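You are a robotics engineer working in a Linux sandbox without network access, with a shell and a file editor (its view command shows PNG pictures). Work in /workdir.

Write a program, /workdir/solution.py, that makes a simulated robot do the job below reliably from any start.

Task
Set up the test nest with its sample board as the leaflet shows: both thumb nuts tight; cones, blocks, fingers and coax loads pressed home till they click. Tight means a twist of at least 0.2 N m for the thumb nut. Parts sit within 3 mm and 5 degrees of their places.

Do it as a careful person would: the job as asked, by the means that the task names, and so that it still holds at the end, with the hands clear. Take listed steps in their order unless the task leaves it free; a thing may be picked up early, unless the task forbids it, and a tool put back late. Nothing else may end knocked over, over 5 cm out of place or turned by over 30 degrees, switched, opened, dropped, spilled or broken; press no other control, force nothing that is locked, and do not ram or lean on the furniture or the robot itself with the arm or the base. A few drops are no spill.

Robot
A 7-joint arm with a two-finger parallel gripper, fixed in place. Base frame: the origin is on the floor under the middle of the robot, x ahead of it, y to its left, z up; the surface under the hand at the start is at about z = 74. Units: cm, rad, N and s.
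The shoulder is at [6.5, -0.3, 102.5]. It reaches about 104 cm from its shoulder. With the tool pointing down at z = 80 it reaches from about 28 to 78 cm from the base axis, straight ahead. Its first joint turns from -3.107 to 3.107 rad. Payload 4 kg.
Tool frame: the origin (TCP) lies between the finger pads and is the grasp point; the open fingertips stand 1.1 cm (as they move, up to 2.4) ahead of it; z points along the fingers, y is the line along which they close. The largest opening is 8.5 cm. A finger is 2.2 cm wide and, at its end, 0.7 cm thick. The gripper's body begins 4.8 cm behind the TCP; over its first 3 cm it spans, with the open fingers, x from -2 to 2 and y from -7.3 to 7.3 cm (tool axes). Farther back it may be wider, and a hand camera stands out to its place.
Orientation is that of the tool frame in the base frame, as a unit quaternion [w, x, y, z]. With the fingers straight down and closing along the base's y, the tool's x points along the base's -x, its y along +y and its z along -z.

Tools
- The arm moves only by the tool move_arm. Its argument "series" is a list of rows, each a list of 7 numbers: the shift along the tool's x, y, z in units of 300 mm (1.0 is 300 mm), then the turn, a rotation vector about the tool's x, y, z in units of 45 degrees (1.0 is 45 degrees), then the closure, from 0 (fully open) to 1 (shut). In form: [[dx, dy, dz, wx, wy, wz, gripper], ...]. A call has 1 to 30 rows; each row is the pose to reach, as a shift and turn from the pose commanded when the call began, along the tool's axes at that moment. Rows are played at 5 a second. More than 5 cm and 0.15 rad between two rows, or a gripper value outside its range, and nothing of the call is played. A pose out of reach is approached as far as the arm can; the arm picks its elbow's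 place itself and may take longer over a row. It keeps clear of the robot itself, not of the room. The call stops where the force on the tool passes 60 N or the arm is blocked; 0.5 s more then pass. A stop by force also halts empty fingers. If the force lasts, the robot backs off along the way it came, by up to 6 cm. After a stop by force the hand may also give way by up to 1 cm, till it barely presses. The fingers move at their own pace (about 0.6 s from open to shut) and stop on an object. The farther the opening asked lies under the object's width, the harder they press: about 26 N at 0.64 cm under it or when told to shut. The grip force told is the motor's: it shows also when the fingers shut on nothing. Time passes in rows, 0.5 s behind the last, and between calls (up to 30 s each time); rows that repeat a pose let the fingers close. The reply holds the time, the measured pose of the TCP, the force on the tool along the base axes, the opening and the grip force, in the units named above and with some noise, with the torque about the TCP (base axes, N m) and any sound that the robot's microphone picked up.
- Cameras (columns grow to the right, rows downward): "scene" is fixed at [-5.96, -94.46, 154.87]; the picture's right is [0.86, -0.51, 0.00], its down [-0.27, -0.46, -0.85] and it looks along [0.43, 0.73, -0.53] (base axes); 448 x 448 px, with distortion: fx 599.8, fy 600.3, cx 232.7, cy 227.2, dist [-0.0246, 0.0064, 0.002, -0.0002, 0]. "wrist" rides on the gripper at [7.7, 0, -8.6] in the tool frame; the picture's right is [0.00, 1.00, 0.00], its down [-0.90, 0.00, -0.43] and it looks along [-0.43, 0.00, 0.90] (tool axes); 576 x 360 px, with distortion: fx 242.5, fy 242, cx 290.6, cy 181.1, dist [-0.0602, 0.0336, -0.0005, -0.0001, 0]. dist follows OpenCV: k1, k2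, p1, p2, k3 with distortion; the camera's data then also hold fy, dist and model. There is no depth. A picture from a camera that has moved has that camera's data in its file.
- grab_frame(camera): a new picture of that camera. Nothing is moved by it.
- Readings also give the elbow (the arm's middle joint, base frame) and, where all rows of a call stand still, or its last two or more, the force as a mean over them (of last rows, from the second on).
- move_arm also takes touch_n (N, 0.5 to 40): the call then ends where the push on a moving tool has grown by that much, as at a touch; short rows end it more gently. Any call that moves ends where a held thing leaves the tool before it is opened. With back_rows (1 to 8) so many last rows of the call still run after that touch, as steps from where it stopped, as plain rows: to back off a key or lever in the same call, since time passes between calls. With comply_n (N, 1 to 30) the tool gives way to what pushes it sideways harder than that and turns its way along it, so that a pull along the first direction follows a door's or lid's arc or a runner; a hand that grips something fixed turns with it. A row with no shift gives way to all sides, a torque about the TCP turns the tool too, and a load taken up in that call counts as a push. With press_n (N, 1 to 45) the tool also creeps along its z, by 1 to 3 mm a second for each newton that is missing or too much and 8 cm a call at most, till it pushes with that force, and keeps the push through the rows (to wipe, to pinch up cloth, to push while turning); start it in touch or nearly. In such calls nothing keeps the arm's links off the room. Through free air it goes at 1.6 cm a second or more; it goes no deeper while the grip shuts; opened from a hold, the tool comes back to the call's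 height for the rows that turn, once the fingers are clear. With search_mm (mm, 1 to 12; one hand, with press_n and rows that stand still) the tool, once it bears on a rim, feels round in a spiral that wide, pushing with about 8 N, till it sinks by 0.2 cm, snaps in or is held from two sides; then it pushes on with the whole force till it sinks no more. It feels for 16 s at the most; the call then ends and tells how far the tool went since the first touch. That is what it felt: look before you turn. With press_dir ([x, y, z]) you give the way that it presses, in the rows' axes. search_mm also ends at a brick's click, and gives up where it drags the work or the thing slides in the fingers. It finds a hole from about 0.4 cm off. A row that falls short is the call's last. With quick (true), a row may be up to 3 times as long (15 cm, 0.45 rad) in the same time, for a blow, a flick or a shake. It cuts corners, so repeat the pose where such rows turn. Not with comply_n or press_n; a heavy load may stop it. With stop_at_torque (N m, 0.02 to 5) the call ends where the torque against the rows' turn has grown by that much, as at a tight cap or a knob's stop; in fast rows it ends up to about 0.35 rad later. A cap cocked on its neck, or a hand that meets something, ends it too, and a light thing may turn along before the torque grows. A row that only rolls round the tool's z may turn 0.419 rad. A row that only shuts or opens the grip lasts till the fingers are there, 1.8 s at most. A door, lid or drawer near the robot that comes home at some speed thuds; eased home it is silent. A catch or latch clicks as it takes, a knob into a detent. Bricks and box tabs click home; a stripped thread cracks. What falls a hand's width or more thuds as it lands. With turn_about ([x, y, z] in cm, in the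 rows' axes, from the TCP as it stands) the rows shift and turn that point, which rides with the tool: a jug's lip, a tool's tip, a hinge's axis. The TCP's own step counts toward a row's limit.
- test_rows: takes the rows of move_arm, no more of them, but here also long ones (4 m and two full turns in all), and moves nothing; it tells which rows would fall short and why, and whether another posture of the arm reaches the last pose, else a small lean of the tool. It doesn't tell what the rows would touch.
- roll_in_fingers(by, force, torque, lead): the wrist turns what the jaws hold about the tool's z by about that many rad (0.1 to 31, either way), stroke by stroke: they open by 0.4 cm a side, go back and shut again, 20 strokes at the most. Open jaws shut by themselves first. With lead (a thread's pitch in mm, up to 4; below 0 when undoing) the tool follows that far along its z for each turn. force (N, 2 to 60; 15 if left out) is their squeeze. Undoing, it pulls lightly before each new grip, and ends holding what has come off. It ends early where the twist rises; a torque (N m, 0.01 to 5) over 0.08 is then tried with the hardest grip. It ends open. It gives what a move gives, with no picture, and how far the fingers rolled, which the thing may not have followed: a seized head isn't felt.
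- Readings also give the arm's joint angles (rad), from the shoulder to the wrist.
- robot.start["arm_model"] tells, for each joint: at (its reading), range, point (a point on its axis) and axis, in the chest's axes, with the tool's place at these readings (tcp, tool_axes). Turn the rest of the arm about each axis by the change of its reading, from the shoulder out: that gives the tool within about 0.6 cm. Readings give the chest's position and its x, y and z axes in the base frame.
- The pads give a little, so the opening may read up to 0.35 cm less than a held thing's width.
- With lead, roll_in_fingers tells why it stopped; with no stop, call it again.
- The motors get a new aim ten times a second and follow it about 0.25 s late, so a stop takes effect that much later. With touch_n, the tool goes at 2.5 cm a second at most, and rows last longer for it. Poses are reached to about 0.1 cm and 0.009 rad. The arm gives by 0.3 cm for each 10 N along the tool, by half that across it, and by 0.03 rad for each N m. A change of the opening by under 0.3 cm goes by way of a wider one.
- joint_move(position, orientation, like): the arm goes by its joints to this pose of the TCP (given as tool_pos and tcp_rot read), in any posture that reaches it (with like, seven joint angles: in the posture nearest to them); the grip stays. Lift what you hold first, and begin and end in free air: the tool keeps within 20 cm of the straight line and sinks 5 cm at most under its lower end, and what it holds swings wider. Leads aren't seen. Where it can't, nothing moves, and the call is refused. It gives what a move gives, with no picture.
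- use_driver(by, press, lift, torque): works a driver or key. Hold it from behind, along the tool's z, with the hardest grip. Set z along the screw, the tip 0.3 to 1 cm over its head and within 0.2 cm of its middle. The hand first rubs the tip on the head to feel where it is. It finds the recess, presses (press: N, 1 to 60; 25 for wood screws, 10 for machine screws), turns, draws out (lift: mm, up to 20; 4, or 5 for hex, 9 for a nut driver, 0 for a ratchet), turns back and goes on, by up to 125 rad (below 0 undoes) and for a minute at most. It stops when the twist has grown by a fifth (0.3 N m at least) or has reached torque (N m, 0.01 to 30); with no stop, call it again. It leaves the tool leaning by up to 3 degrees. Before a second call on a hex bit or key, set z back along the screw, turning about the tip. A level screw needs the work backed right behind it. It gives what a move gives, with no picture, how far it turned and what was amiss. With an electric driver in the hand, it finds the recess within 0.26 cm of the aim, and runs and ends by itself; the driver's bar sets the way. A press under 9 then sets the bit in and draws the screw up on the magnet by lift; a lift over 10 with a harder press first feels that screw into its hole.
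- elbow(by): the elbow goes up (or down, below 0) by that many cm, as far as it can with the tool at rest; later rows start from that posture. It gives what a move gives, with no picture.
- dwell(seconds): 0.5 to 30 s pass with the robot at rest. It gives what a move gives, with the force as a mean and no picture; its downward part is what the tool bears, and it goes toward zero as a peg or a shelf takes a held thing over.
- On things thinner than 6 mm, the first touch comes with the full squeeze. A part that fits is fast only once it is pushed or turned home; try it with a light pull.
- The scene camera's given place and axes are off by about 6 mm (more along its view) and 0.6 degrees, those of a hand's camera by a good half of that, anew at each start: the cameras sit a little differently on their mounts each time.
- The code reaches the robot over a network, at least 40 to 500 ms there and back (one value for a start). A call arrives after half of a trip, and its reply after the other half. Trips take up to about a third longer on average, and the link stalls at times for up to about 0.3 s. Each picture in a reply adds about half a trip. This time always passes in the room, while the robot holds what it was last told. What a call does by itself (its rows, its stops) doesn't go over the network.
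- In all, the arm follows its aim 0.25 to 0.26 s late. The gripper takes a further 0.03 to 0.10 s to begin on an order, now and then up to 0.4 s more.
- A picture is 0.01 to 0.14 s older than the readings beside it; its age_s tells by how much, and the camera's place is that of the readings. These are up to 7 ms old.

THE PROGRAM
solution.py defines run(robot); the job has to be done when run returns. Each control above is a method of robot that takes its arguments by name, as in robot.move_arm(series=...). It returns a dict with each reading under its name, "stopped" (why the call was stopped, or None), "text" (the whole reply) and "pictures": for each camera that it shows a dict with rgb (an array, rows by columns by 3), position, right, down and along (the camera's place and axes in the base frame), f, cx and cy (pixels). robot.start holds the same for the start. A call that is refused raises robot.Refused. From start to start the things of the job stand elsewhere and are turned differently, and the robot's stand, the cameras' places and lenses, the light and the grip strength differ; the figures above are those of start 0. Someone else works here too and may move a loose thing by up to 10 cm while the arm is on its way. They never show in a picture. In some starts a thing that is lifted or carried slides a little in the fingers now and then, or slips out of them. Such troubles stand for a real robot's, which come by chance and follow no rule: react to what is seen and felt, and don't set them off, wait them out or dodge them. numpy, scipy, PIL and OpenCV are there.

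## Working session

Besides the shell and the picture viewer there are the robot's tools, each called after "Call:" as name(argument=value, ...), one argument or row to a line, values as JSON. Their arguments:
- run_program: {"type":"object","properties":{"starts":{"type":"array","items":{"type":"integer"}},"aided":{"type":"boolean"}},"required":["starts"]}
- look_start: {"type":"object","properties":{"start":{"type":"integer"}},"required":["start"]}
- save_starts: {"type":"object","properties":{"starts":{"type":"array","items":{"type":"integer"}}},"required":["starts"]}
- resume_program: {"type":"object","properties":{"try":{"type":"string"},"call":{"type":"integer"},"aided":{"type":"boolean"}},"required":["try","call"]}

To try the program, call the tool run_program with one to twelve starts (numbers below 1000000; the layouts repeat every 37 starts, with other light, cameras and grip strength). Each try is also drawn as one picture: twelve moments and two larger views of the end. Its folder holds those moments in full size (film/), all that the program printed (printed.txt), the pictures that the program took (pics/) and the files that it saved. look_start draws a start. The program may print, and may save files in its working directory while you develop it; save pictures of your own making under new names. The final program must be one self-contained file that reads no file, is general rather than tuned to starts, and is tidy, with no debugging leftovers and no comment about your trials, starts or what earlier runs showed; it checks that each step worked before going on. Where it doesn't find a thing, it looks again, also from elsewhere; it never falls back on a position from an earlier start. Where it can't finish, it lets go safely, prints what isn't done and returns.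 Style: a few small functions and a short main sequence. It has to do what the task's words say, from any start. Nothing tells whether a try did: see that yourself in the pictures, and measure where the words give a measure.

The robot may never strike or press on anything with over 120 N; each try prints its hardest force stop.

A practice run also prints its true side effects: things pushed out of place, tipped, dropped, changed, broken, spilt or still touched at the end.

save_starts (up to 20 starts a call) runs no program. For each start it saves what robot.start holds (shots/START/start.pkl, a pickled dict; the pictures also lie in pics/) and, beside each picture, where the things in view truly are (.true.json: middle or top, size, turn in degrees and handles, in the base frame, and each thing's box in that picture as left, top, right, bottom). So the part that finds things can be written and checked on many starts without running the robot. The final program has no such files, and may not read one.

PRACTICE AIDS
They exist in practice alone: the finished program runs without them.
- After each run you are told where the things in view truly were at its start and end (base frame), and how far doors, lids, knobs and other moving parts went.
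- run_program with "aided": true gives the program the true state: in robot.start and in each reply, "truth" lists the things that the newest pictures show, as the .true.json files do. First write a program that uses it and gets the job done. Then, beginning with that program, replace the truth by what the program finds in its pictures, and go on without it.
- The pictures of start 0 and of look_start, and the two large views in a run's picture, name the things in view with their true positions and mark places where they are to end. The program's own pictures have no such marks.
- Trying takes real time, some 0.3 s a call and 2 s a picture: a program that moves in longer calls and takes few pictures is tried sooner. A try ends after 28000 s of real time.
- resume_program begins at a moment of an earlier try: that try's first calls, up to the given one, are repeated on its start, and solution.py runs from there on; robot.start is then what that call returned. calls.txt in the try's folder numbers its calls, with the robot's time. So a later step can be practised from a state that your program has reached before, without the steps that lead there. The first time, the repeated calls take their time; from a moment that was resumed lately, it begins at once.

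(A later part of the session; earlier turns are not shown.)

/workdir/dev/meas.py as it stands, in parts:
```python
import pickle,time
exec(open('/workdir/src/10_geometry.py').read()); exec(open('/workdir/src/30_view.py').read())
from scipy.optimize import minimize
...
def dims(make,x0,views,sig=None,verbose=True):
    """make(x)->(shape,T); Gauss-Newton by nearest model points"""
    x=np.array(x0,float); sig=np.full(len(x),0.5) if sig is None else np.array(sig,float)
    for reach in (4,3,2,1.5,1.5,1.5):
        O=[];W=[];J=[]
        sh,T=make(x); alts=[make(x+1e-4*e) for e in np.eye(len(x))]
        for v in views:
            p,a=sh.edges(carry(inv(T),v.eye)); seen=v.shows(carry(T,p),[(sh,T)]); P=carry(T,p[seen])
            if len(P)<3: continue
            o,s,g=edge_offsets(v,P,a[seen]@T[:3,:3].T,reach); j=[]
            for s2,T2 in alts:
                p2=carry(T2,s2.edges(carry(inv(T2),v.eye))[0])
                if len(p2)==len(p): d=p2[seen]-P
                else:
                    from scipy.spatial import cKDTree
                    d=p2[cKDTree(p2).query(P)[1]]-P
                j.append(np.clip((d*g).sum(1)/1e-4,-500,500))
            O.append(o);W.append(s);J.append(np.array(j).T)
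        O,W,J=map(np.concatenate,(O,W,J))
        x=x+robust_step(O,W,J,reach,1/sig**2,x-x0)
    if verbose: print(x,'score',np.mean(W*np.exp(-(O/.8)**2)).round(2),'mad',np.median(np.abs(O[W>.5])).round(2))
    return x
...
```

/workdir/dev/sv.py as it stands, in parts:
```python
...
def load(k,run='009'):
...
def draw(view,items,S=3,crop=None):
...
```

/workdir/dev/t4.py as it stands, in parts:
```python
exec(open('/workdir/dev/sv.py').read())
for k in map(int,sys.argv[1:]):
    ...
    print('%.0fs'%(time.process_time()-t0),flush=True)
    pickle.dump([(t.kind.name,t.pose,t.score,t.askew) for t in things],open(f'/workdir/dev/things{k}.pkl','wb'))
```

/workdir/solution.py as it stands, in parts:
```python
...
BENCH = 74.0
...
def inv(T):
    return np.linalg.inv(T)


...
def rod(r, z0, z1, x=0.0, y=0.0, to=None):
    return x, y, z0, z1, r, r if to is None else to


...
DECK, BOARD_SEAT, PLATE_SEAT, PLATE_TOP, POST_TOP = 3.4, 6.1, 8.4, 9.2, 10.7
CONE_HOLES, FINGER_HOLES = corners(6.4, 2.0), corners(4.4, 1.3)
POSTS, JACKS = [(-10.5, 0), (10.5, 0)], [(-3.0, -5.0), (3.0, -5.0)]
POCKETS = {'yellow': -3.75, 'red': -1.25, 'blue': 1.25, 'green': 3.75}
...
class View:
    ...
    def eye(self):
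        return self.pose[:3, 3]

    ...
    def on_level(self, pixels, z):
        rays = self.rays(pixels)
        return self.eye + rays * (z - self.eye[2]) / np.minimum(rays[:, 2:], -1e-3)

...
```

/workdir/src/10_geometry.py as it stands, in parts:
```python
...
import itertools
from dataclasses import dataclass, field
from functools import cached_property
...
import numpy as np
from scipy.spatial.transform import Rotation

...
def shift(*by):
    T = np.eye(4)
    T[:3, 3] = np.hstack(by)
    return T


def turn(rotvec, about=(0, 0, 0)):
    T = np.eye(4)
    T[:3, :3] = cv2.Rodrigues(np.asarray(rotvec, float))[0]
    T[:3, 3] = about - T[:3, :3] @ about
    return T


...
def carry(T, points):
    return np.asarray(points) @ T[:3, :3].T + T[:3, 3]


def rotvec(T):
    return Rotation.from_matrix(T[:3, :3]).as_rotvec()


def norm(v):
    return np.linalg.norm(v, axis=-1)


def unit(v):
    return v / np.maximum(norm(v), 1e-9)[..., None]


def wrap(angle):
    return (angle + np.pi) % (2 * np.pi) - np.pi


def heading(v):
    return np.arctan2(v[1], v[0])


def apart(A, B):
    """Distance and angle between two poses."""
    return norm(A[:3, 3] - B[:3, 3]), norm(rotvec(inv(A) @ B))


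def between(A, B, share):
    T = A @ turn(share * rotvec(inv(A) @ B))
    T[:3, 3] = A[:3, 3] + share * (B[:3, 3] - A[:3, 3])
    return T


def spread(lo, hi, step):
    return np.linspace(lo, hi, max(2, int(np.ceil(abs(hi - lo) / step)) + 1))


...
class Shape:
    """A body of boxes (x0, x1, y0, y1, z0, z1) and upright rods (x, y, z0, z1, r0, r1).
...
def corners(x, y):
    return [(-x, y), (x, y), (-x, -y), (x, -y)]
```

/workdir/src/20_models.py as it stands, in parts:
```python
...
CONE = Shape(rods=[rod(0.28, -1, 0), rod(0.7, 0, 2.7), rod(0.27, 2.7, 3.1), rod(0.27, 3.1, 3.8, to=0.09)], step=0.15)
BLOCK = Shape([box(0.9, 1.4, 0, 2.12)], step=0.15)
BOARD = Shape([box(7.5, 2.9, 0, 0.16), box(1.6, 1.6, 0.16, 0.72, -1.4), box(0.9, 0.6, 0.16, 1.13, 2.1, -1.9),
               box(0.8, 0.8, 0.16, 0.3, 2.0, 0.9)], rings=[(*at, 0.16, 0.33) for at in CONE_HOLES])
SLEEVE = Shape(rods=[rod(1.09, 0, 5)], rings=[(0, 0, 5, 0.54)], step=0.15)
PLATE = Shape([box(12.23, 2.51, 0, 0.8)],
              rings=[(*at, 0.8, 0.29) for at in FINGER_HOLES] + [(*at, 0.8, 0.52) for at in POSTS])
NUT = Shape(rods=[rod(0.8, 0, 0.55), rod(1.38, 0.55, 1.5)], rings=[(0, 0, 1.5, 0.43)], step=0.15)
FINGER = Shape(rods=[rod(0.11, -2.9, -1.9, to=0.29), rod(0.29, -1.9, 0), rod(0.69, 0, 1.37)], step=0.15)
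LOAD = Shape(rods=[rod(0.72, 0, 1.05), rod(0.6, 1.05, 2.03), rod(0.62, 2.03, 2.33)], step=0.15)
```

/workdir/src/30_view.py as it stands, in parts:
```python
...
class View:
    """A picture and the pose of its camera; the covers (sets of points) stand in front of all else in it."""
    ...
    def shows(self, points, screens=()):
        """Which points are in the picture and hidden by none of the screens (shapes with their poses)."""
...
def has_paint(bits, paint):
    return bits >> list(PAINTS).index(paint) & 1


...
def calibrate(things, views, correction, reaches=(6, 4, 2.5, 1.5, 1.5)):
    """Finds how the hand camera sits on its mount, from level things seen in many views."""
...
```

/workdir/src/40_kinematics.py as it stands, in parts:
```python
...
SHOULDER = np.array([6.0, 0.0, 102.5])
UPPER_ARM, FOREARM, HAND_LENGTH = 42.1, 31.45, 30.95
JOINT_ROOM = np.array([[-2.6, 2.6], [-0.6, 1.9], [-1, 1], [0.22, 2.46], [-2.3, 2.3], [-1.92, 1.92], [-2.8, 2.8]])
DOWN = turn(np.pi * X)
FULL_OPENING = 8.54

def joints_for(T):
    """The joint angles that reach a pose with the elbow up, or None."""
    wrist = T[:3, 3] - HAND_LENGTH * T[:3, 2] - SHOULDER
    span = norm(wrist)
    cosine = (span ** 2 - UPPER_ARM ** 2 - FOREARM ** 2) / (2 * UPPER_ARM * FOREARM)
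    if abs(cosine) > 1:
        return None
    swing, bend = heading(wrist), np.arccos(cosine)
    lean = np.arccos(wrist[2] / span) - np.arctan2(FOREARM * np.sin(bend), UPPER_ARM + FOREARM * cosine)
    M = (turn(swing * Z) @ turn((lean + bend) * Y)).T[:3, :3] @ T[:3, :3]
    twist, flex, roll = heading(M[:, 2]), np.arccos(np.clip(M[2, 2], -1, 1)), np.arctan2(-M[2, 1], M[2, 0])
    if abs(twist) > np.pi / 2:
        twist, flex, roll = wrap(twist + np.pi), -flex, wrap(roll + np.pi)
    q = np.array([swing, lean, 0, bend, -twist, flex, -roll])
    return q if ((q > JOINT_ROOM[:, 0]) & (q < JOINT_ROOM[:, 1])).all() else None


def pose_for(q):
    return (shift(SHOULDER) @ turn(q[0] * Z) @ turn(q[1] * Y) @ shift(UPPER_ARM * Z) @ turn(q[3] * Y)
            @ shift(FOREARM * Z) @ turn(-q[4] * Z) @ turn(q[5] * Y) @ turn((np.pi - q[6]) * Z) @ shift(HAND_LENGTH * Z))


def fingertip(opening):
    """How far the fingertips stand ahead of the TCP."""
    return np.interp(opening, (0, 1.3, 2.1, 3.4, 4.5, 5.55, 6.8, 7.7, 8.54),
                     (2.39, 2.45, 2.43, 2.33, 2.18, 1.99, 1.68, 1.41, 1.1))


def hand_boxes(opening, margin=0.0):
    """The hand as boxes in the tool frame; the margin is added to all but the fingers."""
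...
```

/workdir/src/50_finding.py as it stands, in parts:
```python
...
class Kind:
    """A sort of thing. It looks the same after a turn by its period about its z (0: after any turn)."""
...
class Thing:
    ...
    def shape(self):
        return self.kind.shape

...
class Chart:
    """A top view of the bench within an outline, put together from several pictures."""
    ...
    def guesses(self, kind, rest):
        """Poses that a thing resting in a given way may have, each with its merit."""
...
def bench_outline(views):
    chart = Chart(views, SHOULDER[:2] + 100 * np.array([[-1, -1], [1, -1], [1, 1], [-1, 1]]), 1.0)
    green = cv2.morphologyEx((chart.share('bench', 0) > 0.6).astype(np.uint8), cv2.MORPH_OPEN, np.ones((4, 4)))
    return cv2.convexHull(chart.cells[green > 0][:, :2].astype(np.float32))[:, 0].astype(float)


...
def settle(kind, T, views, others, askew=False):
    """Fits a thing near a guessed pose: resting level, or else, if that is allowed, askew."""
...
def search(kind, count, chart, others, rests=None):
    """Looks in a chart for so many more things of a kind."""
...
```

```bash
cd /workdir && python3 - <<'E'
s=open('src/40_kinematics.py').read()
s=s.replace("[-2.3, 2.3], [-1.92, 1.92], [-2.8, 2.8]])","[-1.9, 1.9], [0.25, 1.92], [-2.75, 2.75]])")
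s=s.replace("""    if abs(twist) > np.pi / 2:
        twist, flex, roll = wrap(twist + np.pi), -flex, wrap(roll + np.pi)
""","")
s=s.replace('''def joints_for(T):
    """The joint angles that reach a pose with the elbow up, or None."""''','''def joints_for(T, spare=0.0):
    """The joint angles that reach a pose with the elbow up, or None; spare is how far they may leave their room."""''')
s=s.replace("((q > JOINT_ROOM[:, 0]) & (q < JOINT_ROOM[:, 1])).all()","((q > JOINT_ROOM[:, 0] - spare) & (q < JOINT_ROOM[:, 1] + spare)).all()")
open('src/40_kinematics.py','w').write(s)
E
cat > src/60_arm.py <<'E'


# ---------------------------------------------------------------- the arm

class Mishap(Exception):
    """A step did not go as planned."""


def steps_between(A, B, step=4.5):
    distance, angle = apart(A, B)
    count = int(max(1, np.ceil(distance / step), np.ceil(angle / 0.14)))
    return [between(A, B, k / count) for k in range(1, count + 1)]


class Arm:
    """Moves the tool by poses in the base frame, and keeps the latest readings."""

    def __init__(self, robot):
        self.robot, self.closure, self.correction = robot, 0.0, np.eye(4)
        self.note(robot.start)
        self.aim = self.pose
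        self.mount = inv(self.pose) @ View(robot.start['pictures']['wrist']).given

    def note(self, reply):
        w, *xyz = reply['tcp_rot']
        self.pose = shift(reply['tool_pos'])
        self.pose[:3, :3] = Rotation.from_quat([*xyz, w]).as_matrix()
        self.opening, self.force = reply['grip_width'], np.array(reply['wrist_force'])
        self.joints, self.text = np.array(reply['joint angles']), reply['text']
        self.stopped = reply['stopped'] or ('out of reach' if 'out of reach' in self.text else None)

    def play(self, poses, **options):
        """Runs through the poses; tells whether it got to the last."""
        for first in range(0, len(poses), 30):
            part = poses[first:first + 30]
            moves = [inv(self.aim) @ T for T in part]
            rows = [[*map(float, np.r_[D[:3, 3] / 30, rotvec(D) / (np.pi / 4)]), self.closure] for D in moves]
            self.note(self.robot.move_arm(series=rows, **options))
            self.aim = self.pose if self.stopped or 'press_n' in options else part[-1]
            if self.stopped:
                return False
        return True

    def line(self, T, step=4.5, **options):
        return self.play(steps_between(self.aim, T, step), **options)

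    def swing(self, T):
        """Goes to a pose by the joints, which also sets the elbow upright."""
        x, y, z, w = Rotation.from_matrix(T[:3, :3]).as_quat()
        self.note(self.robot.joint_move(position=T[:3, 3].tolist(), orientation=[w, x, y, z],
                                        like=joints_for(T, 0.2).tolist()))
        self.aim = self.pose if self.stopped else T

    def home_in(self, T, tolerance=0.06):
        """Brings the measured pose onto a nearby one, in free air."""
        for _ in range(5):
            distance, angle = apart(self.pose, T)
            if distance < tolerance and angle < 0.012:
                break
            self.aim = between(self.aim, self.pose, 0.6)
            self.line(T)
        self.aim = between(self.aim, self.pose, 0.5)

    def grip(self, opening):
        self.closure = float(np.clip(1 - opening / FULL_OPENING, 0, 1))
        self.play([self.aim] * 2)

    def look(self):
        picture = self.robot.grab_frame(camera='wrist')['pictures']['wrist']
        view = View(picture, self.correction)
        view.tool = view.given @ inv(self.mount)
        for part in hand_boxes(self.opening)[:8]:
            view.cover(carry(view.tool, list(itertools.product(*(part + (-0.12, 0.12))))))
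        return view
E
cat > src/70_planning.py <<'E'


# ---------------------------------------------------------------- room for the hand

COLUMN = Thing(Kind('robot', 0, Shape(rods=[rod(7, -5, 36)], step=1), [], []), shift(*SHOULDER[:2], BENCH))


class Room:
    """The things that the hand has to keep clear of."""

    def __init__(self, things):
        self.things = [*things, COLUMN]
        self.points = np.vstack([thing.skin for thing in self.things])

    def clearance(self, T, opening, far=1.5):
        """The gap between the hand and the nearest thing, up to far."""
        boxes = hand_boxes(opening)
        local = carry(inv(T), self.points[norm(self.points - carry(T, (0, 0, -14))) < 24 + far])
        gap = far
        for part in boxes[:8], boxes[8:]:
            near = local[((local > part[:, :, 0].min(0) - far) & (local < part[:, :, 1].max(0) + far)).all(1)]
            over = np.abs(near[:, None] - part.mean(2)) - (part[:, :, 1] - part[:, :, 0]) / 2
            gap = min(gap, (norm(np.maximum(over, 0)) + np.minimum(over.max(2), 0)).min(initial=far))
        tips = carry(T, box_corners(boxes[[0, 1, 4, 5]]))
        return min(gap, self.gap(tips, far), carry(T, box_corners(boxes[8:]))[:, 2].min() - BENCH)

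    def gap(self, points, far=1.5):
        """The gap between some points and the nearest thing, up to far."""
        middle = points.mean(0)
        reach = norm(points - middle).max() + far
        return min([far] + [thing.distance(points).min() for thing in self.things
                            if norm(thing.at - middle) < thing.shape.radius + reach])


def box_corners(boxes):
    return np.vstack([boxes[:, range(3), sides] for sides in itertools.product((0, 1), repeat=3)])


def lowest_fingertip(T, opening):
    return carry(T, box_corners(hand_boxes(opening)[:8]))[:, 2].min()


def raised(T, z):
    """The pose lifted to a height, and drawn in or out as far as the arm needs for that."""
    outward = unit((T[:3, 3] - SHOULDER) * (1, 1, 0))
    for radial in 0, -1, -2, 2, -4, 4, -7, 7, -11, -16, -22:
        pose = shift(radial * outward + (z - T[2, 3]) * Z) @ T
        if joints_for(pose, 0.05 * (radial == 0)) is not None:
            return pose
    return None


def route(start, goal, room, opening, load=()):
    """Rows that lead up, across and down clear of all things; load holds the points of a held thing."""
    def gap(T, far=2.5):
        points = carry(T, load) if len(load) else np.zeros((0, 3))
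        below = min(points[:, 2].min(initial=np.inf), lowest_fingertip(T, opening)) - BENCH
        return min(room.clearance(T, opening, far), room.gap(points, far) if len(load) else far, below)

    ends = min(gap(start), gap(goal)) - 0.1
    for lift in 0, 3, 6, 9, 13, 18, 24, 31:
        height = max(start[2, 3], goal[2, 3]) + lift
        A, B = raised(start, height), raised(goal, height)
        if A is None or B is None:
            continue
        q0, q1 = joints_for(A, 0.05), joints_for(B, 0.05)
        count = int(max(np.abs(q1 - q0).max() / 0.13, apart(A, B)[0] / 4)) + 2
        while True:
            across = [pose_for(q) for q in np.linspace(q0, q1, count)]
            if all(len(steps_between(*pair)) == 1 for pair in itertools.pairwise(across)):
                break
            count += 1
        up, down = steps_between(start, A) * (apart(start, A)[0] > 0.1), steps_between(B, goal)
        needed = min(2.4, 0.4 * apart(start, goal)[0] + 8 * apart(start, goal)[1])
        if all(gap(T) > needed for T in across) and all(gap(T) > min(ends, 1) for T in up + down):
            return up + across[1:] + down * (apart(B, goal)[0] > 0.1)
    return None


# ---------------------------------------------------------------- ways to hold things

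@dataclass(eq=False)
class Grip:
    """Two opposite faces or lines of a thing: the frame's y crosses them, half gives their extent in x and z."""
    frame: np.ndarray
    width: float
    half: tuple
    floor: float = -9.0
    fits: bool = True


@dataclass(eq=False)
class Plan:
    """A grasp (the tool's pose in the thing's frame), and the thing's poses where it is taken and left."""
    grasp: np.ndarray
    width: float
    opening: float
    source: np.ndarray
    target: np.ndarray = None
    cost: float = 0.0


def across(z0, z1, width, floor=-9.0):
    return Grip(shift(0, 0, (z0 + z1) / 2), width, (0, (z1 - z0) / 2), floor)


def endwise(z0, z1):
    return Grip(shift(0, 0, (z0 + z1) / 2) @ turn(HALF / 2 * X), z1 - z0, (0.15, 0.15), fits=False)


SIDEWAYS = turn(HALF / 2 * Z)
GRIPS = {CONE: [across(0, 2.7, 1.4, 0.35), endwise(-1, 3.8)],
         BLOCK: [Grip(shift(0, 0, 1.06), 2.8, (0.9, 1.06), 0.85),
                 Grip(shift(0, 0, 1.06) @ SIDEWAYS, 1.8, (1.4, 1.06), fits=False)],
         BOARD: [Grip(shift(-1.4, 0, 0.44) @ spin, 3.2, (1.6, 0.28), 0.24) for spin in (UPRIGHT, SIDEWAYS)],
         SLEEVE: [across(2.2, 5, 2.18, 2.2), endwise(0, 5)],
         PLATE: [Grip(shift(0, 0, 0.4), 5.02, (1.1, 0.4), -0.5)],
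         NUT: [across(0.55, 1.5, 2.76, 0.3)],
         FINGER: [across(0, 1.37, 1.38, -1.2), endwise(-2.9, 1.37)],
         LOAD: [across(0, 1.05, 1.44, 0.15), endwise(0, 2.33)]}
OFFSETS = np.array(list(itertools.product(np.arange(-1.2, 1.21, 0.1), np.arange(-0.3, 2.01, 0.05))))
FINGERTIP_GAP = 0.1


def spins(kind):
    period = kind.period or FULL / 24
    return [turn(angle * Z) for angle in np.arange(0, FULL - 1e-6, period)]


def levelled(thing):
    """The pose of a round thing, turned about its axis till its y is level."""
    T = thing.pose
    return T if thing.kind.period or abs(T[2, 2]) > 0.97 else T @ turn(heading(T[2]) * Z)


def seat_in_pads(grip, attitude, source, side):
    """Shifts the tool till its pads cover the grip best, with the fingertips over the floors; gives pose and cover."""
    contact = np.array(list(itertools.product(np.linspace(-1, 1, 5), [0], np.linspace(-1, 1, 9))))
    contact = contact * (grip.half[0], 0, grip.half[1]) @ attitude[:3, :3]
    x, depth = contact[:, 0] - OFFSETS[:, :1], OFFSETS[:, 1:] - contact[:, 2]
    cover = (np.clip((1.05 - np.abs(x)) / 0.25, 0, 1) * np.clip((depth - 0.05) / 0.25, 0, 1)).mean(1)
    tips = np.array([(a, b * (grip.width / 2 + 1.2), 0) for a, b in corners(1.1, 1)])
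    tips = tips + np.insert(OFFSETS, 1, 0, axis=1)[:, None]
    frame = grip.frame @ attitude
    allowed = ((carry(frame, tips)[..., 2].min(1) >= grip.floor - 1e-6)
               & (carry(source @ frame, tips)[..., 2].min(1) >= BENCH + FINGERTIP_GAP))
    worth = np.where(allowed, cover - 0.08 * np.abs(OFFSETS[:, 0]) - 0.03 * np.abs(OFFSETS[:, 1] - 0.9), -1)
    best = np.argmax(np.where(np.abs(OFFSETS[:, 0] - side) < 0.05, worth, -1) if side else worth)
    (x, depth), covered = OFFSETS[best], cover[best] * allowed[best]
    return frame @ shift(x, 0, depth - fingertip(grip.width)), covered


def backed(T, by):
    return T @ shift(0, 0, -by)


def lifted(T, by):
    return shift(0, 0, by) @ T


def reachable(*poses):
    return all(joints_for(T) is not None for T in poses)


def ways_to_take(thing, room, pitches, fitting, side=0.0):
    """Yields the plans for taking a thing with the tool pitched by these angles against the grip's z."""
    for grip, spin, pitch, roll in itertools.product(GRIPS[thing.shape], spins(thing.kind), pitches, (0, HALF)):
        source, attitude = levelled(thing) @ spin, turn(pitch * Y) @ DOWN @ turn(roll * Z)
        tool = source @ grip.frame @ attitude
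        if (fitting and not grip.fits) or tool[2, 2] > -0.45 or abs(tool[2, 1]) > 0.45 or tool[2, 0] < -0.45:
            continue
        if joints_for(backed(tool, 1.5), 0.1) is None:
            continue
        grasp, cover = seat_in_pads(grip, attitude, source, side)
        tool = source @ grasp
        if cover > 0.3 and reachable(tool, backed(tool, 6), lifted(tool, 2)):
            for gap in 0.55, 0.3:
                opening = grip.width + 2 * gap
                room_left = min(room.clearance(T, opening) for T in (tool, backed(tool, 2), backed(tool, 6)))
                if room_left > 0.12:
                    cost = (1 - cover + 0.25 / room_left + 2 * (0.55 - gap) + 2 * (1 + tool[2, 2])
                            + 3 * abs(tool[2, 1]) * (abs(source[2, 2]) < 0.5) + 0.5 * (not grip.fits))
                    yield Plan(grasp, grip.width, opening, source, cost=cost)
                    break
E
python3 - <<'E'
exec(open('/workdir/dev/sv.py').read().replace('[1-5]','[1-7]'))
for k in (0,1,6,8,9,10,11):
    things=[Thing(KINDS[n],T,s,a) for n,T,s,a in pickle.load(open(f'/workdir/dev/things{k}.pkl','rb'))]
    print('start',k); t0=time.process_time()
    for t in things:
        if t.shape in GRIPS:
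            room=Room([o for o in things if o is not t])
            for ps in ([0],np.radians([15,30,45,60]),np.radians([75,90,105,120,135])):
                pl=list(ways_to_take(t,room,ps,False))
                if pl: break
            print('%s r%.0f p%.0f n%d c%.1f;'%(t.kind.name[:4],norm((t.at-SHOULDER)[:2]),np.degrees(ps[0]),len(pl),min([p.cost for p in pl]+[99])),end=' ')
    print(time.process_time()-t0)
E
```

```text
start 0
plat r48 p0 n4 c0.5; boar r40 p0 n3 c1.2; yell r62 p0 n8 c0.7; red  r59 p0 n6 c0.7; blue r63 p0 n6 c0.7; gree r75 p15 n1 c0.9; cone r57 p0 n42 c0.9; cone r53 p0 n42 c0.9; cone r49 p0 n42 c0.9; cone r45 p0 n42 c0.9; slee r76 p15 n34 c0.4; slee r65 p0 n42 c0.3; nut r69 p0 n42 c0.2; nut r66 p0 n42 c0.2; fing r65 p0 n7 c0.7; fing r45 p0 n7 c0.8; fing r53 p0 n8 c0.7; fing r48 p0 n9 c0.7; load r57 p0 n42 c0.5; load r67 p0 n42 c0.5; 7.184592416
start 1
plat r62 p0 n4 c0.5; boar r58 p0 n4 c1.0; yell r58 p0 n8 c0.7; red  r77 p15 n1 c0.9; blue r69 p0 n8 c0.7; gree r64 p0 n8 c0.7; cone r56 p0 n42 c0.8; cone r53 p0 n42 c0.8; cone r50 p0 n42 c0.8; cone r47 p0 n42 c0.8; slee r71 p0 n42 c0.3; slee r62 p0 n42 c0.3; nut r46 p0 n42 c0.2; nut r67 p0 n42 c0.2; fing r46 p0 n5 c1.0; fing r49 p0 n8 c0.7; fing r45 p0 n1 c3.0; fing r55 p75 n0 c99.0; load r72 p0 n42 c0.5; load r83 p15 n16 c0.9; 9.855056650999998
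start 6
plat r56 p0 n4 c0.5; boar r50 p0 n4 c1.2; yell r66 p0 n6 c0.7; red  r75 p15 n5 c1.1; blue r83 p75 n0 c99.0; gree r78 p15 n2 c0.9; cone r56 p0 n42 c0.9; cone r60 p0 n42 c0.9; cone r63 p0 n42 c0.9; cone r67 p0 n44 c0.9; slee r73 p15 n41 c0.4; slee r51 p0 n42 c0.3; nut r48 p0 n42 c0.2; nut r35 p0 n42 c0.2; fing r73 p0 n4 c0.8; fing r69 p0 n4 c0.7; fing r65 p0 n6 c0.9; fing r56 p0 n5 c1.1; load r70 p0 n42 c0.5; load r88 p15 n8 c0.9; 8.3890308
start 8
plat r44 p0 n4 c0.5; boar r37 p0 n3 c0.9; yell r78 p15 n5 c0.9; red  r31 p0 n8 c0.7; blue r54 p0 n8 c0.7; gree r55 p0 n8 c0.7; cone r55 p0 n42 c0.8; cone r46 p0 n42 c0.8; cone r42 p0 n42 c0.8; cone r50 p0 n42 c0.8; slee r48 p0 n42 c0.3; slee r28 p0 n42 c0.3; nut r55 p0 n42 c0.2; nut r53 p0 n42 c0.2; fing r77 p15 n1 c0.9; fing r25 p0 n1 c0.8; fing r58 p0 n11 c0.7; fing r35 p0 n2 c0.7; load r25 p15 n12 c0.6; load r31 p0 n42 c0.5; 7.837429286999999
start 9
plat r54 p0 n4 c0.5; boar r77 p75 n0 c99.0; yell r64 p0 n6 c0.7; red  r62 p0 n8 c0.8; blue r38 p0 n8 c0.7; gree r55 p0 n4 c2.4; cone r47 p0 n42 c0.9; cone r51 p0 n42 c0.9; cone r40 p0 n42 c0.9; cone r44 p0 n42 c0.9; slee r56 p0 n42 c0.3; slee r66 p0 n42 c0.3; nut r82 p15 n17 c0.6; nut r64 p0 n42 c0.2; fing r69 p0 n4 c0.7; fing r47 p0 n2 c1.0; fing r61 p0 n3 c0.7; fing r54 p0 n8 c0.7; load r52 p0 n42 c0.5; load r59 p0 n42 c0.5; 7.5406338989999995
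start 10
plat r46 p0 n4 c0.5; boar r66 p0 n3 c0.8; yell r32 p0 n8 c0.7; red  r74 p15 n1 c0.9; blue r80 p15 n1 c0.9; gree r61 p0 n6 c0.7; cone r61 p0 n42 c0.9; cone r57 p0 n42 c0.9; cone r53 p0 n42 c0.9; cone r49 p0 n42 c0.9; slee r68 p0 n42 c0.3; slee r53 p0 n42 c0.3; nut r44 p0 n42 c0.2; nut r61 p0 n42 c0.2; fing r76 p15 n1 c0.9; fing r39 p0 n9 c0.7; fing r42 p0 n2 c0.7; fing r46 p75 n0 c99.0; load r63 p0 n42 c0.5; load r56 p0 n42 c0.5; 9.286311353999999
start 11
plat r48 p0 n4 c0.5; boar r72 p75 n0 c99.0; yell r56 p0 n8 c0.7; red  r66 p0 n6 c0.8; blue r32 p0 n6 c1.4; gree r66 p0 n6 c0.8; cone r53 p0 n42 c0.8; cone r57 p0 n42 c0.8; cone r49 p0 n42 c0.8; cone r45 p0 n42 c0.8; slee r60 p0 n42 c0.3; slee r62 p0 n42 c0.3; nut r39 p0 n42 c0.2; nut r33 p0 n42 c0.2; fing r60 p0 n7 c0.8; fing r46 p75 n2 c0.3; fing r69 p0 n4 c0.9; fing r51 p0 n9 c0.7; load r57 p0 n42 c0.5; load r67 p0 n42 c0.5; 12.073539482999998
```

```bash
cd /workdir && cat > dev/t5.py <<'E'
exec(open('/workdir/dev/sv.py').read().replace('[1-5]','[1-7]'))
ims=[]
for k,r in ((1,55),(10,46),(1,45),(11,46)):
    views,_=load(k)
    things=[Thing(KINDS[n],T,s,a) for n,T,s,a in pickle.load(open(f'/workdir/dev/things{k}.pkl','rb'))]
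    calibrate(things[1:3],views,np.eye(4))
    t=min([t for t in things if t.kind.name=='finger'],key=lambda t:abs(norm((t.at-SHOULDER)[:2])-r))
    print(t.at,t.pose[:3,2],t.score,Room([o for o in things if o is not t]).gap(t.skin))
    vs=sorted([v for v in views if v.shows(t.at[None])[0]],key=lambda v:norm(v.eye-t.at))[:2]
    ims.append(np.vstack([draw(v,[(t.shape,t.pose)] if i else [],4,(t.at,400,400)) for i,v in enumerate(vs)]))
cv2.imwrite('v/a.png',np.hstack(ims))
E
python3 dev/t5.py
```

```text
[55.34 23.28 74.68] [ 0.33  0.94 -0.  ] 0.6031775371367202 0.3221955375058485
[36.87 34.08 74.71] [ 0.77 -0.63 -0.  ] 0.6875536570206564 0.09587140569803126
[41.11 27.55 74.68] [ 0.94  0.34 -0.  ] 0.6969629091220253 1.5
[32.42 37.11 74.68] [-0.88 -0.48 -0.  ] 0.7230676137824057 0.5883877080830331
```

View /workdir/v/a.png

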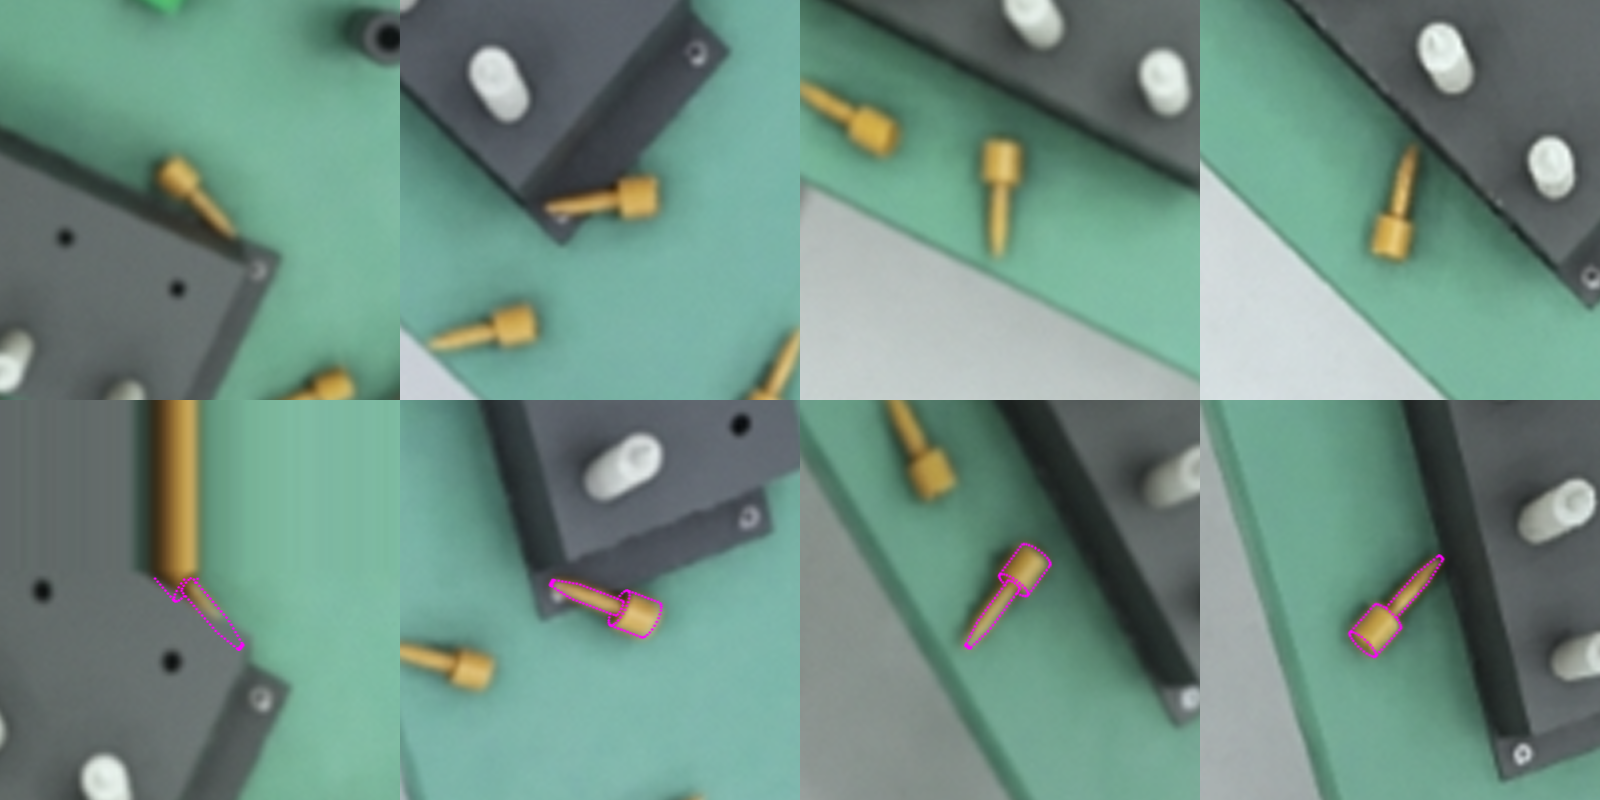

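```bash
cd /workdir && python3 - <<'E'
s=open('src/70_planning.py').read()
s=s[:s.index('# ---------------------------------------------------------------- ways to hold things')]
s+='''# ---------------------------------------------------------------- ways to take a thing and to leave it

@dataclass(eq=False)
class Grip:
    """Two opposite faces or lines of a thing: the frame's y crosses them, half gives their extent in x and z.

    The fingertips stay above floor; fits tells whether the thing can be put into its seat like that.
    """
    frame: np.ndarray
    width: float
    half: tuple
    floor: float = -9.0
    fits: bool = True


@dataclass(eq=False)
class Plan:
    """A grasp (the tool's pose in the thing's frame), and the thing's poses where it is taken and left."""
    grasp: np.ndarray
    width: float
    opening: float
    source: np.ndarray
    cost: float
    target: np.ndarray = None
    short: float = 0.0


def across(z0, z1, width, floor=-9.0):
    return Grip(shift(0, 0, (z0 + z1) / 2), width, (0, (z1 - z0) / 2), floor)


def endwise(z0, z1):
    return Grip(shift(0, 0, (z0 + z1) / 2) @ turn(HALF / 2 * X), z1 - z0, (0.05, 0.05), fits=False)


SIDEWAYS = turn(HALF / 2 * Z)
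GRIPS = {CONE: [across(0.4, 2.7, 1.4, 0.35), endwise(-1, 3.8)],
         BLOCK: [Grip(shift(0, 0, 1.5), 2.8, (0.9, 0.6), 0.85),
                 Grip(shift(0, 0, 1.06), 2.8, (0.7, 0.8), fits=False),
                 Grip(shift(0, 0, 1.06) @ SIDEWAYS, 1.8, (0.8, 0.8), fits=False)],
         BOARD: [Grip(shift(-1.4, 0, 0.5) @ spin, 3.2, (0.8, 0.2), 0.24) for spin in (UPRIGHT, SIDEWAYS)],
         SLEEVE: [across(2.5, 5, 2.18, 2.2), endwise(0, 5)],
         PLATE: [Grip(shift(0, 0, 0.4), 5.02, (0.8, 0.4), -0.5)],
         NUT: [across(0.55, 1.5, 2.76, 0.3)],
         FINGER: [across(0, 1.37, 1.38, -1.2), endwise(-2.9, 1.37)],
         LOAD: [across(0.2, 1.05, 1.44, 0.15), endwise(0, 2.33)]}
OFFSETS = np.array(list(itertools.product(np.arange(-1.2, 1.21, 0.1), [0], np.arange(-0.3, 2.01, 0.05))))
FINGERTIP_GAP, RELEASE_GAP = 0.1, 0.35
# Tweaks of a grasp for tight places: a shift along the pads, a rise over the bench, a skew about the upright.
PLAIN = [(0, 0, 0)]
SHIFTED = [(-0.5, 0, 0), (0.5, 0, 0), (-0.8, 0, 0), (0.8, 0, 0), (0, 0.3, 0)]
SKEWED = [(side, rise, skew) for skew in (-0.25, 0.25, -0.5, 0.5) for side, rise, _ in PLAIN + SHIFTED[2:]]


def spins(kind):
    return [turn(angle * Z) for angle in np.arange(0, FULL - 1e-6, kind.period or FULL / 24)]


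def is_upright(T):
    return T[2, 2] > 0.85


def levelled(thing):
    """A thing's pose; a round one that does not stand is turned about its axis till its y is level."""
    T = thing.pose
    return T if thing.kind.period or abs(T[2, 2]) > 0.97 else T @ turn(heading(T[2]) * Z)


def backed(T, by):
    return T @ shift(0, 0, -by)


def lifted(T, by):
    return shift(0, 0, by) @ T


def reachable(*poses):
    return all(joints_for(T) is not None for T in poses)


def seat_in_pads(grip, attitude, source, side, rise):
    """Shifts the tool till its pads cover a grip best, with the fingertips over the floors; gives grasp and cover."""
    offsets = OFFSETS[np.abs(OFFSETS[:, 0] - side) < 0.05] if side else OFFSETS
    contact = np.array(list(itertools.product(np.linspace(-1, 1, 5), [0], np.linspace(-1, 1, 9))))
    x, _, z = np.moveaxis(contact * (grip.half[0], 0, grip.half[1]) @ attitude[:3, :3] - offsets[:, None], 2, 0)
    cover = (np.clip((1.05 - np.abs(x)) / 0.25, 0, 1) * np.clip((-z - 0.05) / 0.25, 0, 1)).mean(1)
    tips = offsets[:, None] + [(a, b * (grip.width / 2 + 1.2), 0) for a, b in corners(1.1, 1)]
    frame = grip.frame @ attitude
    cover *= carry(frame, tips)[..., 2].min(1) > grip.floor - 1e-6
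    cover *= carry(source @ frame, tips)[..., 2].min(1) > BENCH + FINGERTIP_GAP + rise
    best = np.argmax(cover - 0.08 * np.abs(offsets[:, 0]) - 0.03 * np.abs(offsets[:, 2] - 0.9))
    return frame @ shift(offsets[best] - fingertip(grip.width) * Z), cover[best]


def ways_to_take(thing, room, pitches, fitting, tweaks=PLAIN):
    """Yields plans for taking a thing, with the tool pitched by one of these angles against its grip's z."""
    grips = [grip for grip in GRIPS[thing.shape] if grip.fits or not fitting]
    pitches = [pitch for pitch in pitches if pitch >= 0 or thing.kind.period]
    for grip, spin, pitch, roll, (side, rise, skew) in itertools.product(
            grips, spins(thing.kind), np.radians(pitches), (0, HALF), tweaks):
        source = turn(skew * Z, carry(thing.pose, grip.frame[:3, 3])) @ levelled(thing) @ spin
        attitude = turn(pitch * Y) @ DOWN @ turn(roll * Z)
        tool = source @ grip.frame @ attitude
        if tool[2, 2] > -0.45 or abs(tool[2, 1]) > 0.45 or tool[2, 0] < -0.45:
            continue
        if joints_for(backed(tool, 1.5), 0.1) is None:
            continue
        grasp, cover = seat_in_pads(grip, attitude, source, side, rise)
        tool = source @ grasp
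        if cover < (0.4 if fitting else 0.25) or not reachable(tool, backed(tool, 6), lifted(tool, 2)):
            continue
        skin = carry(inv(tool), thing.skin)
        span = 2 * np.abs(skin[np.abs(skin[:, 0]) < 1.2, 1]).max() if skew else grip.width
        for gap in 0.55, 0.3:
            free = min(room.clearance(backed(tool, by), span + 2 * gap) for by in (0, 2, 6))
            if free > 0.12:
                cost = (1 - cover + 0.25 / free + 2 * (0.55 - gap) + 1.5 * (1 + tool[2, 2]) + 2 * abs(skew)
                        + 3 * abs(tool[2, 1]) * (abs(source[2, 2]) < 0.5) + 0.5 * (thing.kind.period == 0 and not grip.fits))
                yield Plan(grasp, grip.width, span + 2 * gap, source, cost)
                break


def ways_to_leave(plan, kind, goal, floor, stroke, room):
    """Yields (cost, target, short) for each way of bringing a held thing down to a goal over a given stroke."""
    opening = plan.width + 2 * RELEASE_GAP
    for spin in spins(kind):
        tool = goal @ spin @ plan.grasp
        if tool[2, 2] > -0.45 or abs(tool[2, 1]) > 0.45 or tool[2, 0] < -0.45:
            continue
        short = max(0.0, floor + FINGERTIP_GAP - lowest_fingertip(tool, opening))
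        tool = lifted(tool, short)
        if short < 1.4 and reachable(tool, lifted(tool, stroke + 2), backed(tool, 3)):
            free = min(room.clearance(T, opening) for T in (lifted(tool, 0.15), lifted(tool, 2), backed(tool, 2)))
            if free > 0.12:
                strain = np.abs(joints_for(tool)[[4, 6]]) @ (0.1, 0.05)
                yield 0.25 / free + 1.5 * (1 + tool[2, 2]) + short + strain, goal @ spin, short


def best_plan(takes, kind, goal, floor, stroke, room):
    """The cheapest of the plans that can also leave the thing at a goal, or None."""
    leaves, best = {}, None
    for plan in sorted(takes, key=lambda plan: plan.cost):
        key = plan.grasp.round(2).tobytes()
        if key not in leaves and len(leaves) < 12:
            leaves[key] = list(ways_to_leave(plan, kind, goal, floor, stroke, room))
        first = joints_for(plan.source @ plan.grasp)
        for cost, target, short in leaves.get(key, ()):
            cost += plan.cost + 0.04 * abs(joints_for(lifted(target @ plan.grasp, short))[6] - first[6])
            if best is None or cost < best.cost:
                best = replace(plan, cost=cost, target=target, short=short)
    return best


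@dataclass(eq=False)
class Seat:
    """Where a part belongs on its host, how far above that it first meets the nest, and whether it clicks home."""
    kind: Kind
    host: str
    pose: np.ndarray
    stroke: float
    clicks: bool = False


def plan_fitting(thing, seat, goal, room):
    """A plan that takes a thing straight to its seat, or None."""
    pitches = [0] if is_upright(thing.pose) else [] if thing.shape is NUT else [-45, -30, 30, 45]
    floor = goal[2, 3] if thing.shape is FINGER else BENCH
    for tweaks in [PLAIN] if thing.shape is NUT else [PLAIN, SHIFTED[:2]]:
        plan = best_plan(ways_to_take(thing, room, pitches, True, tweaks), thing.kind, goal, floor, seat.stroke, room)
        if plan and plan.cost < 5:
            return plan
    return None


def free_spots(kind, room, outline, near):
    """Places on the bench within easy reach that have room all round, the best first."""
    cells = np.array(list(itertools.product(*[np.arange(-70, 70, 3.0)] * 2, [0]))) + (*SHOULDER[:2], BENCH)
    reach = norm((cells - SHOULDER)[:, :2])
    cells = cells[(reach > 34) & (reach < 66)]
    edge = np.array([cv2.pointPolygonTest(outline.astype(np.float32), tuple(cell[:2]), True) for cell in cells])
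    free = np.minimum(cKDTree(room.points[:, :2]).query(cells[:, :2])[0], edge) - kind.shape.radius
    worth = np.minimum(free, 8) - 0.04 * norm(cells - near) - 0.1 * np.abs(norm((cells - SHOULDER)[:, :2]) - 54)
    spots = []
    for k in np.argsort(-worth):
        if free[k] > 1.5 and len(spots) < 4 and all(norm(cells[k] - spot) > 10 for spot in spots):
            spots.append(cells[k])
    return spots


def plan_staging(thing, seat, goal, room, outline):
    """A plan that puts a thing down where the next grasp can do more with it, or None."""
    kind = thing.kind
    stands = [UPRIGHT] * (thing.shape not in (CONE, FINGER))
    side = turn(HALF / 2 * Y)
    lies = [lifted(side, -carry(side, thing.shape.skin)[:, 2].min())] * (not is_upright(thing.pose) or not stands)
    spots = free_spots(kind, room, outline, goal[:3, 3])
    for tweaks in PLAIN, SHIFTED, SKEWED:
        takes = list(ways_to_take(thing, room, range(-165, 181, 15), False, tweaks))
        for rest, spot in itertools.product(stands + lies, spots if takes else ()):
            outward = heading(spot - SHOULDER)
            for yaw in [0] if rest is UPRIGHT and not kind.period else HALF + np.radians([0, 45, -45, 90, -90, 180]):
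                stage = shift(spot) @ turn((outward + yaw) * Z) @ rest
                plan = best_plan(takes, kind, stage, BENCH, 1, room)
                if plan and plan.short < 0.5 and (kind.shape is NUT and rest is not UPRIGHT
                                                  or plan_fitting(Thing(kind, plan.target), seat, goal, room)):
                    return plan
    return None
'''
open('src/70_planning.py','w').write(s)
s=open('src/10_geometry.py').read()
s=s.replace("import dataclass, field","import dataclass, replace").replace("from scipy.spatial.transform","from scipy.spatial import cKDTree\nfrom scipy.spatial.transform")
open('src/10_geometry.py','w').write(s)
E
cat > src/80_job.py <<'E'


# ---------------------------------------------------------------- the bench as it is known

def seats(name, places, z, stroke, clicks=False, host='base'):
    return [Seat(KINDS[name], host, shift(x, y, z), stroke, clicks) for x, y in places]


STEPS = [seats('cone', CONE_HOLES, DECK, 1.0, True),
         [seat for paint, x in POCKETS.items() for seat in seats(paint + ' block', [(x, 0)], DECK, 0.6, True)],
         seats('board', [(0, 0)], BOARD_SEAT, 1.1),
         seats('sleeve', POSTS, DECK, POST_TOP - DECK),
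         seats('plate', [(0, 0)], PLATE_SEAT, POST_TOP - PLATE_SEAT),
         seats('nut', POSTS, PLATE_TOP, POST_TOP - PLATE_TOP),
         seats('finger', FINGER_HOLES, PLATE_TOP - PLATE_SEAT, 2.9, True, 'plate'),
         seats('load', JACKS, 3.65, 0.95, True)]
OVERHEAD = 105.0


def radial_pose(azimuth, radius, tilt, z=OVERHEAD):
    """The tool at a radius from the shoulder's axis, with the camera outward and the fingers tilted outward."""
    return shift(*SHOULDER[:2], 0) @ turn(azimuth * Z) @ shift(radius, 0, z) @ turn(-tilt * Y) @ DOWN


class Work:
    """The arm, what is known of the bench, and the thing in the hand."""

    def __init__(self, robot):
        self.robot, self.arm = robot, Arm(robot)
        self.things, self.outline = [], None
        self.held, self.in_hand = None, None

    def named(self, name):
        return next((thing for thing in self.things if thing.kind.name == name), None)

    def others(self, thing):
        return [other for other in self.things if other is not thing and other is not self.held]

    def goal(self, seat):
        return self.named(seat.host).pose @ seat.pose

    def look(self):
        view = self.arm.look()
        if self.named('leaflet'):
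            view.cover(self.named('leaflet').skin)
        return view

    def travel(self, goal):
        """Takes the tool to a pose in free air."""
        arm = self.arm
        load = carry(self.in_hand, self.held.shape.skin[::3]) if self.held else ()
        rows = route(arm.aim, goal, Room(self.others(None)), arm.opening, load)
        if rows is None:
            raise Mishap('no way leads there')
        if not arm.play(rows):
            raise Mishap(f'the arm was stopped on its way ({arm.stopped})')
        if abs(arm.joints[2]) > 0.6:
            log('elbow', arm.joints)


def bench_azimuths(start):
    """The range of directions from the shoulder in which the scene camera shows the bench."""
    scene = View(start['pictures']['scene'])
    pixels = np.argwhere(has_paint(scene.paints, 'bench'))[::7, ::-1]
    points = scene.on_level(pixels, BENCH) - SHOULDER
    return np.percentile(heading(points[norm(points[:, :2]) < 90].T), [1.5, 98.5])


def overview(work, arcs=((40, 0.38, 0.5), (60, 0.4, 0.38))):
    """Pictures of the whole bench from arcs overhead, each given by its radius, tilt and step."""
    arm = work.arm
    ends = sorted(bench_azimuths(work.robot.start), key=lambda end: abs(end - heading(arm.pose[:3, 3] - SHOULDER)))
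    poses = []
    for radius, tilt, step in arcs:
        poses += [radial_pose(azimuth, radius, tilt) for azimuth in spread(*(0.9 * np.array(ends) + 0.1 * np.mean(ends)), step)]
        ends.reverse()
    arm.line(lifted(arm.aim, max(0, OVERHEAD - arm.aim[2, 3])))
    arm.swing(poses[0])
    views = []
    for pose in poses:
        arm.line(pose)
        views.append(arm.look())
    return views


def views_round(work, point, distance, yaws, tilts):
    """Pictures of a point from several sides; yaw 0 has the camera outward."""
    views = []
    for yaw, tilt in zip(yaws, tilts):
        attitude = turn((heading(point - SHOULDER) + yaw) * Z) @ turn(-tilt * Y) @ DOWN
        camera = attitude @ work.arm.mount
        pose = shift(point - distance * camera[:3, 2] - camera[:3, 3]) @ attitude
        if reachable(pose) and Room(work.others(None)).clearance(pose, work.arm.opening, 3) > 2.5:
            work.travel(pose)
            views.append(work.look())
    return views


def survey(work):
    """Finds all things on the bench, and sets the hand camera right by the nest's base."""
    arm = work.arm
    views = overview(work)
    work.outline = bench_outline(views)
    kind = KINDS['base']
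    guess = max(Chart(views, work.outline, 0.6).guesses(kind, UPRIGHT), key=lambda guess: guess[0])[1]
    base = settle(kind, guess, views, [])
    arm.correction = calibrate([base], views, arm.correction)
    work.things = [settle(kind, base.pose, views, [])]
    work.things += search(KINDS['leaflet'], 1, Chart(views, work.outline, 0.6), work.things)
    close = views_round(work, work.things[0].at, 27, (-2.4, -1.2, 0, 1.2, 2.4, 0), (0, 0.25, 0, 0.25, 0, 0.6))
    arm.correction = calibrate(work.things[:1], views + close, arm.correction)
    for view in views:
        view.cover(work.named('leaflet').skin)
    charts = Chart(views + close, work.outline, 0.6), Chart(views + close, work.outline)
    for kind in list(KINDS.values())[2:]:
        work.things += search(kind, kind.count, charts[kind.shape.radius < 9], work.things)
    log('survey', len(close), arm.correction[:3, 3], [(t.kind.name[:4], round(t.score, 2)) for t in work.things])
    keep('survey', views + close, work.things)
E
cat > dev/debug.py <<'E'


import pickle, time, os
np.set_printoptions(precision=2, suppress=True, linewidth=250)
_ROBOT = [None]
def log(*a):
    print(*[('%.2f' % x if isinstance(x, (float, np.floating)) else x) for x in a], flush=True)
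def keep(name, views, things):
    pickle.dump(dict(views=[{k: v for k, v in view.__dict__.items() if k not in ('tones', 'paints')} for view in views],
                     things=[(t.kind.name, t.pose, t.score, t.askew, t.done) for t in things]), open(name + '.pkl', 'wb'))
E
cat > dev/run_survey.py <<'E'


def run(robot):
    work = Work(robot); arm = work.arm
    survey(work)
    pickle.dump((work.outline, arm.correction), open('state.pkl', 'wb'))
    base = work.named('base')
    arm.grip(0)
    for at in ((-8.3, -5), (8.3, 5)):
        p = carry(base.pose, (*at, DECK))
        T = shift(p + (fingertip(0) + 0.6) * Z) @ turn(heading(base.pose[:, 0]) * Z) @ DOWN
        if not reachable(T): T = T @ turn(HALF * Z)
        work.travel(lifted(T, 3)); arm.line(T); arm.home_in(T); f0 = arm.force
        arm.line(lifted(T, -1.0), 0.07, touch_n=2)
        log('touch', arm.pose[2, 3] - fingertip(0) - BENCH - DECK, arm.force - f0, arm.joints[2])
        arm.line(lifted(T, 3))
    log('cpu', time.process_time(), [k.name for k in KINDS.values() if sum(t.kind is k for t in work.things) < k.count])
E
cat > dev/build.sh <<'E'
#!/bin/bash
# usage: build.sh [runfile]  - development build
cd /workdir; cat src/[1-8]*.py dev/debug.py ${1:-src/90_main.py} > solution.py; python3 -c "exec(open('solution.py').read())" && wc -l solution.py
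E
chmod +x dev/build.sh; dev/build.sh dev/run_survey.py
```

```text
1146 solution.py
```

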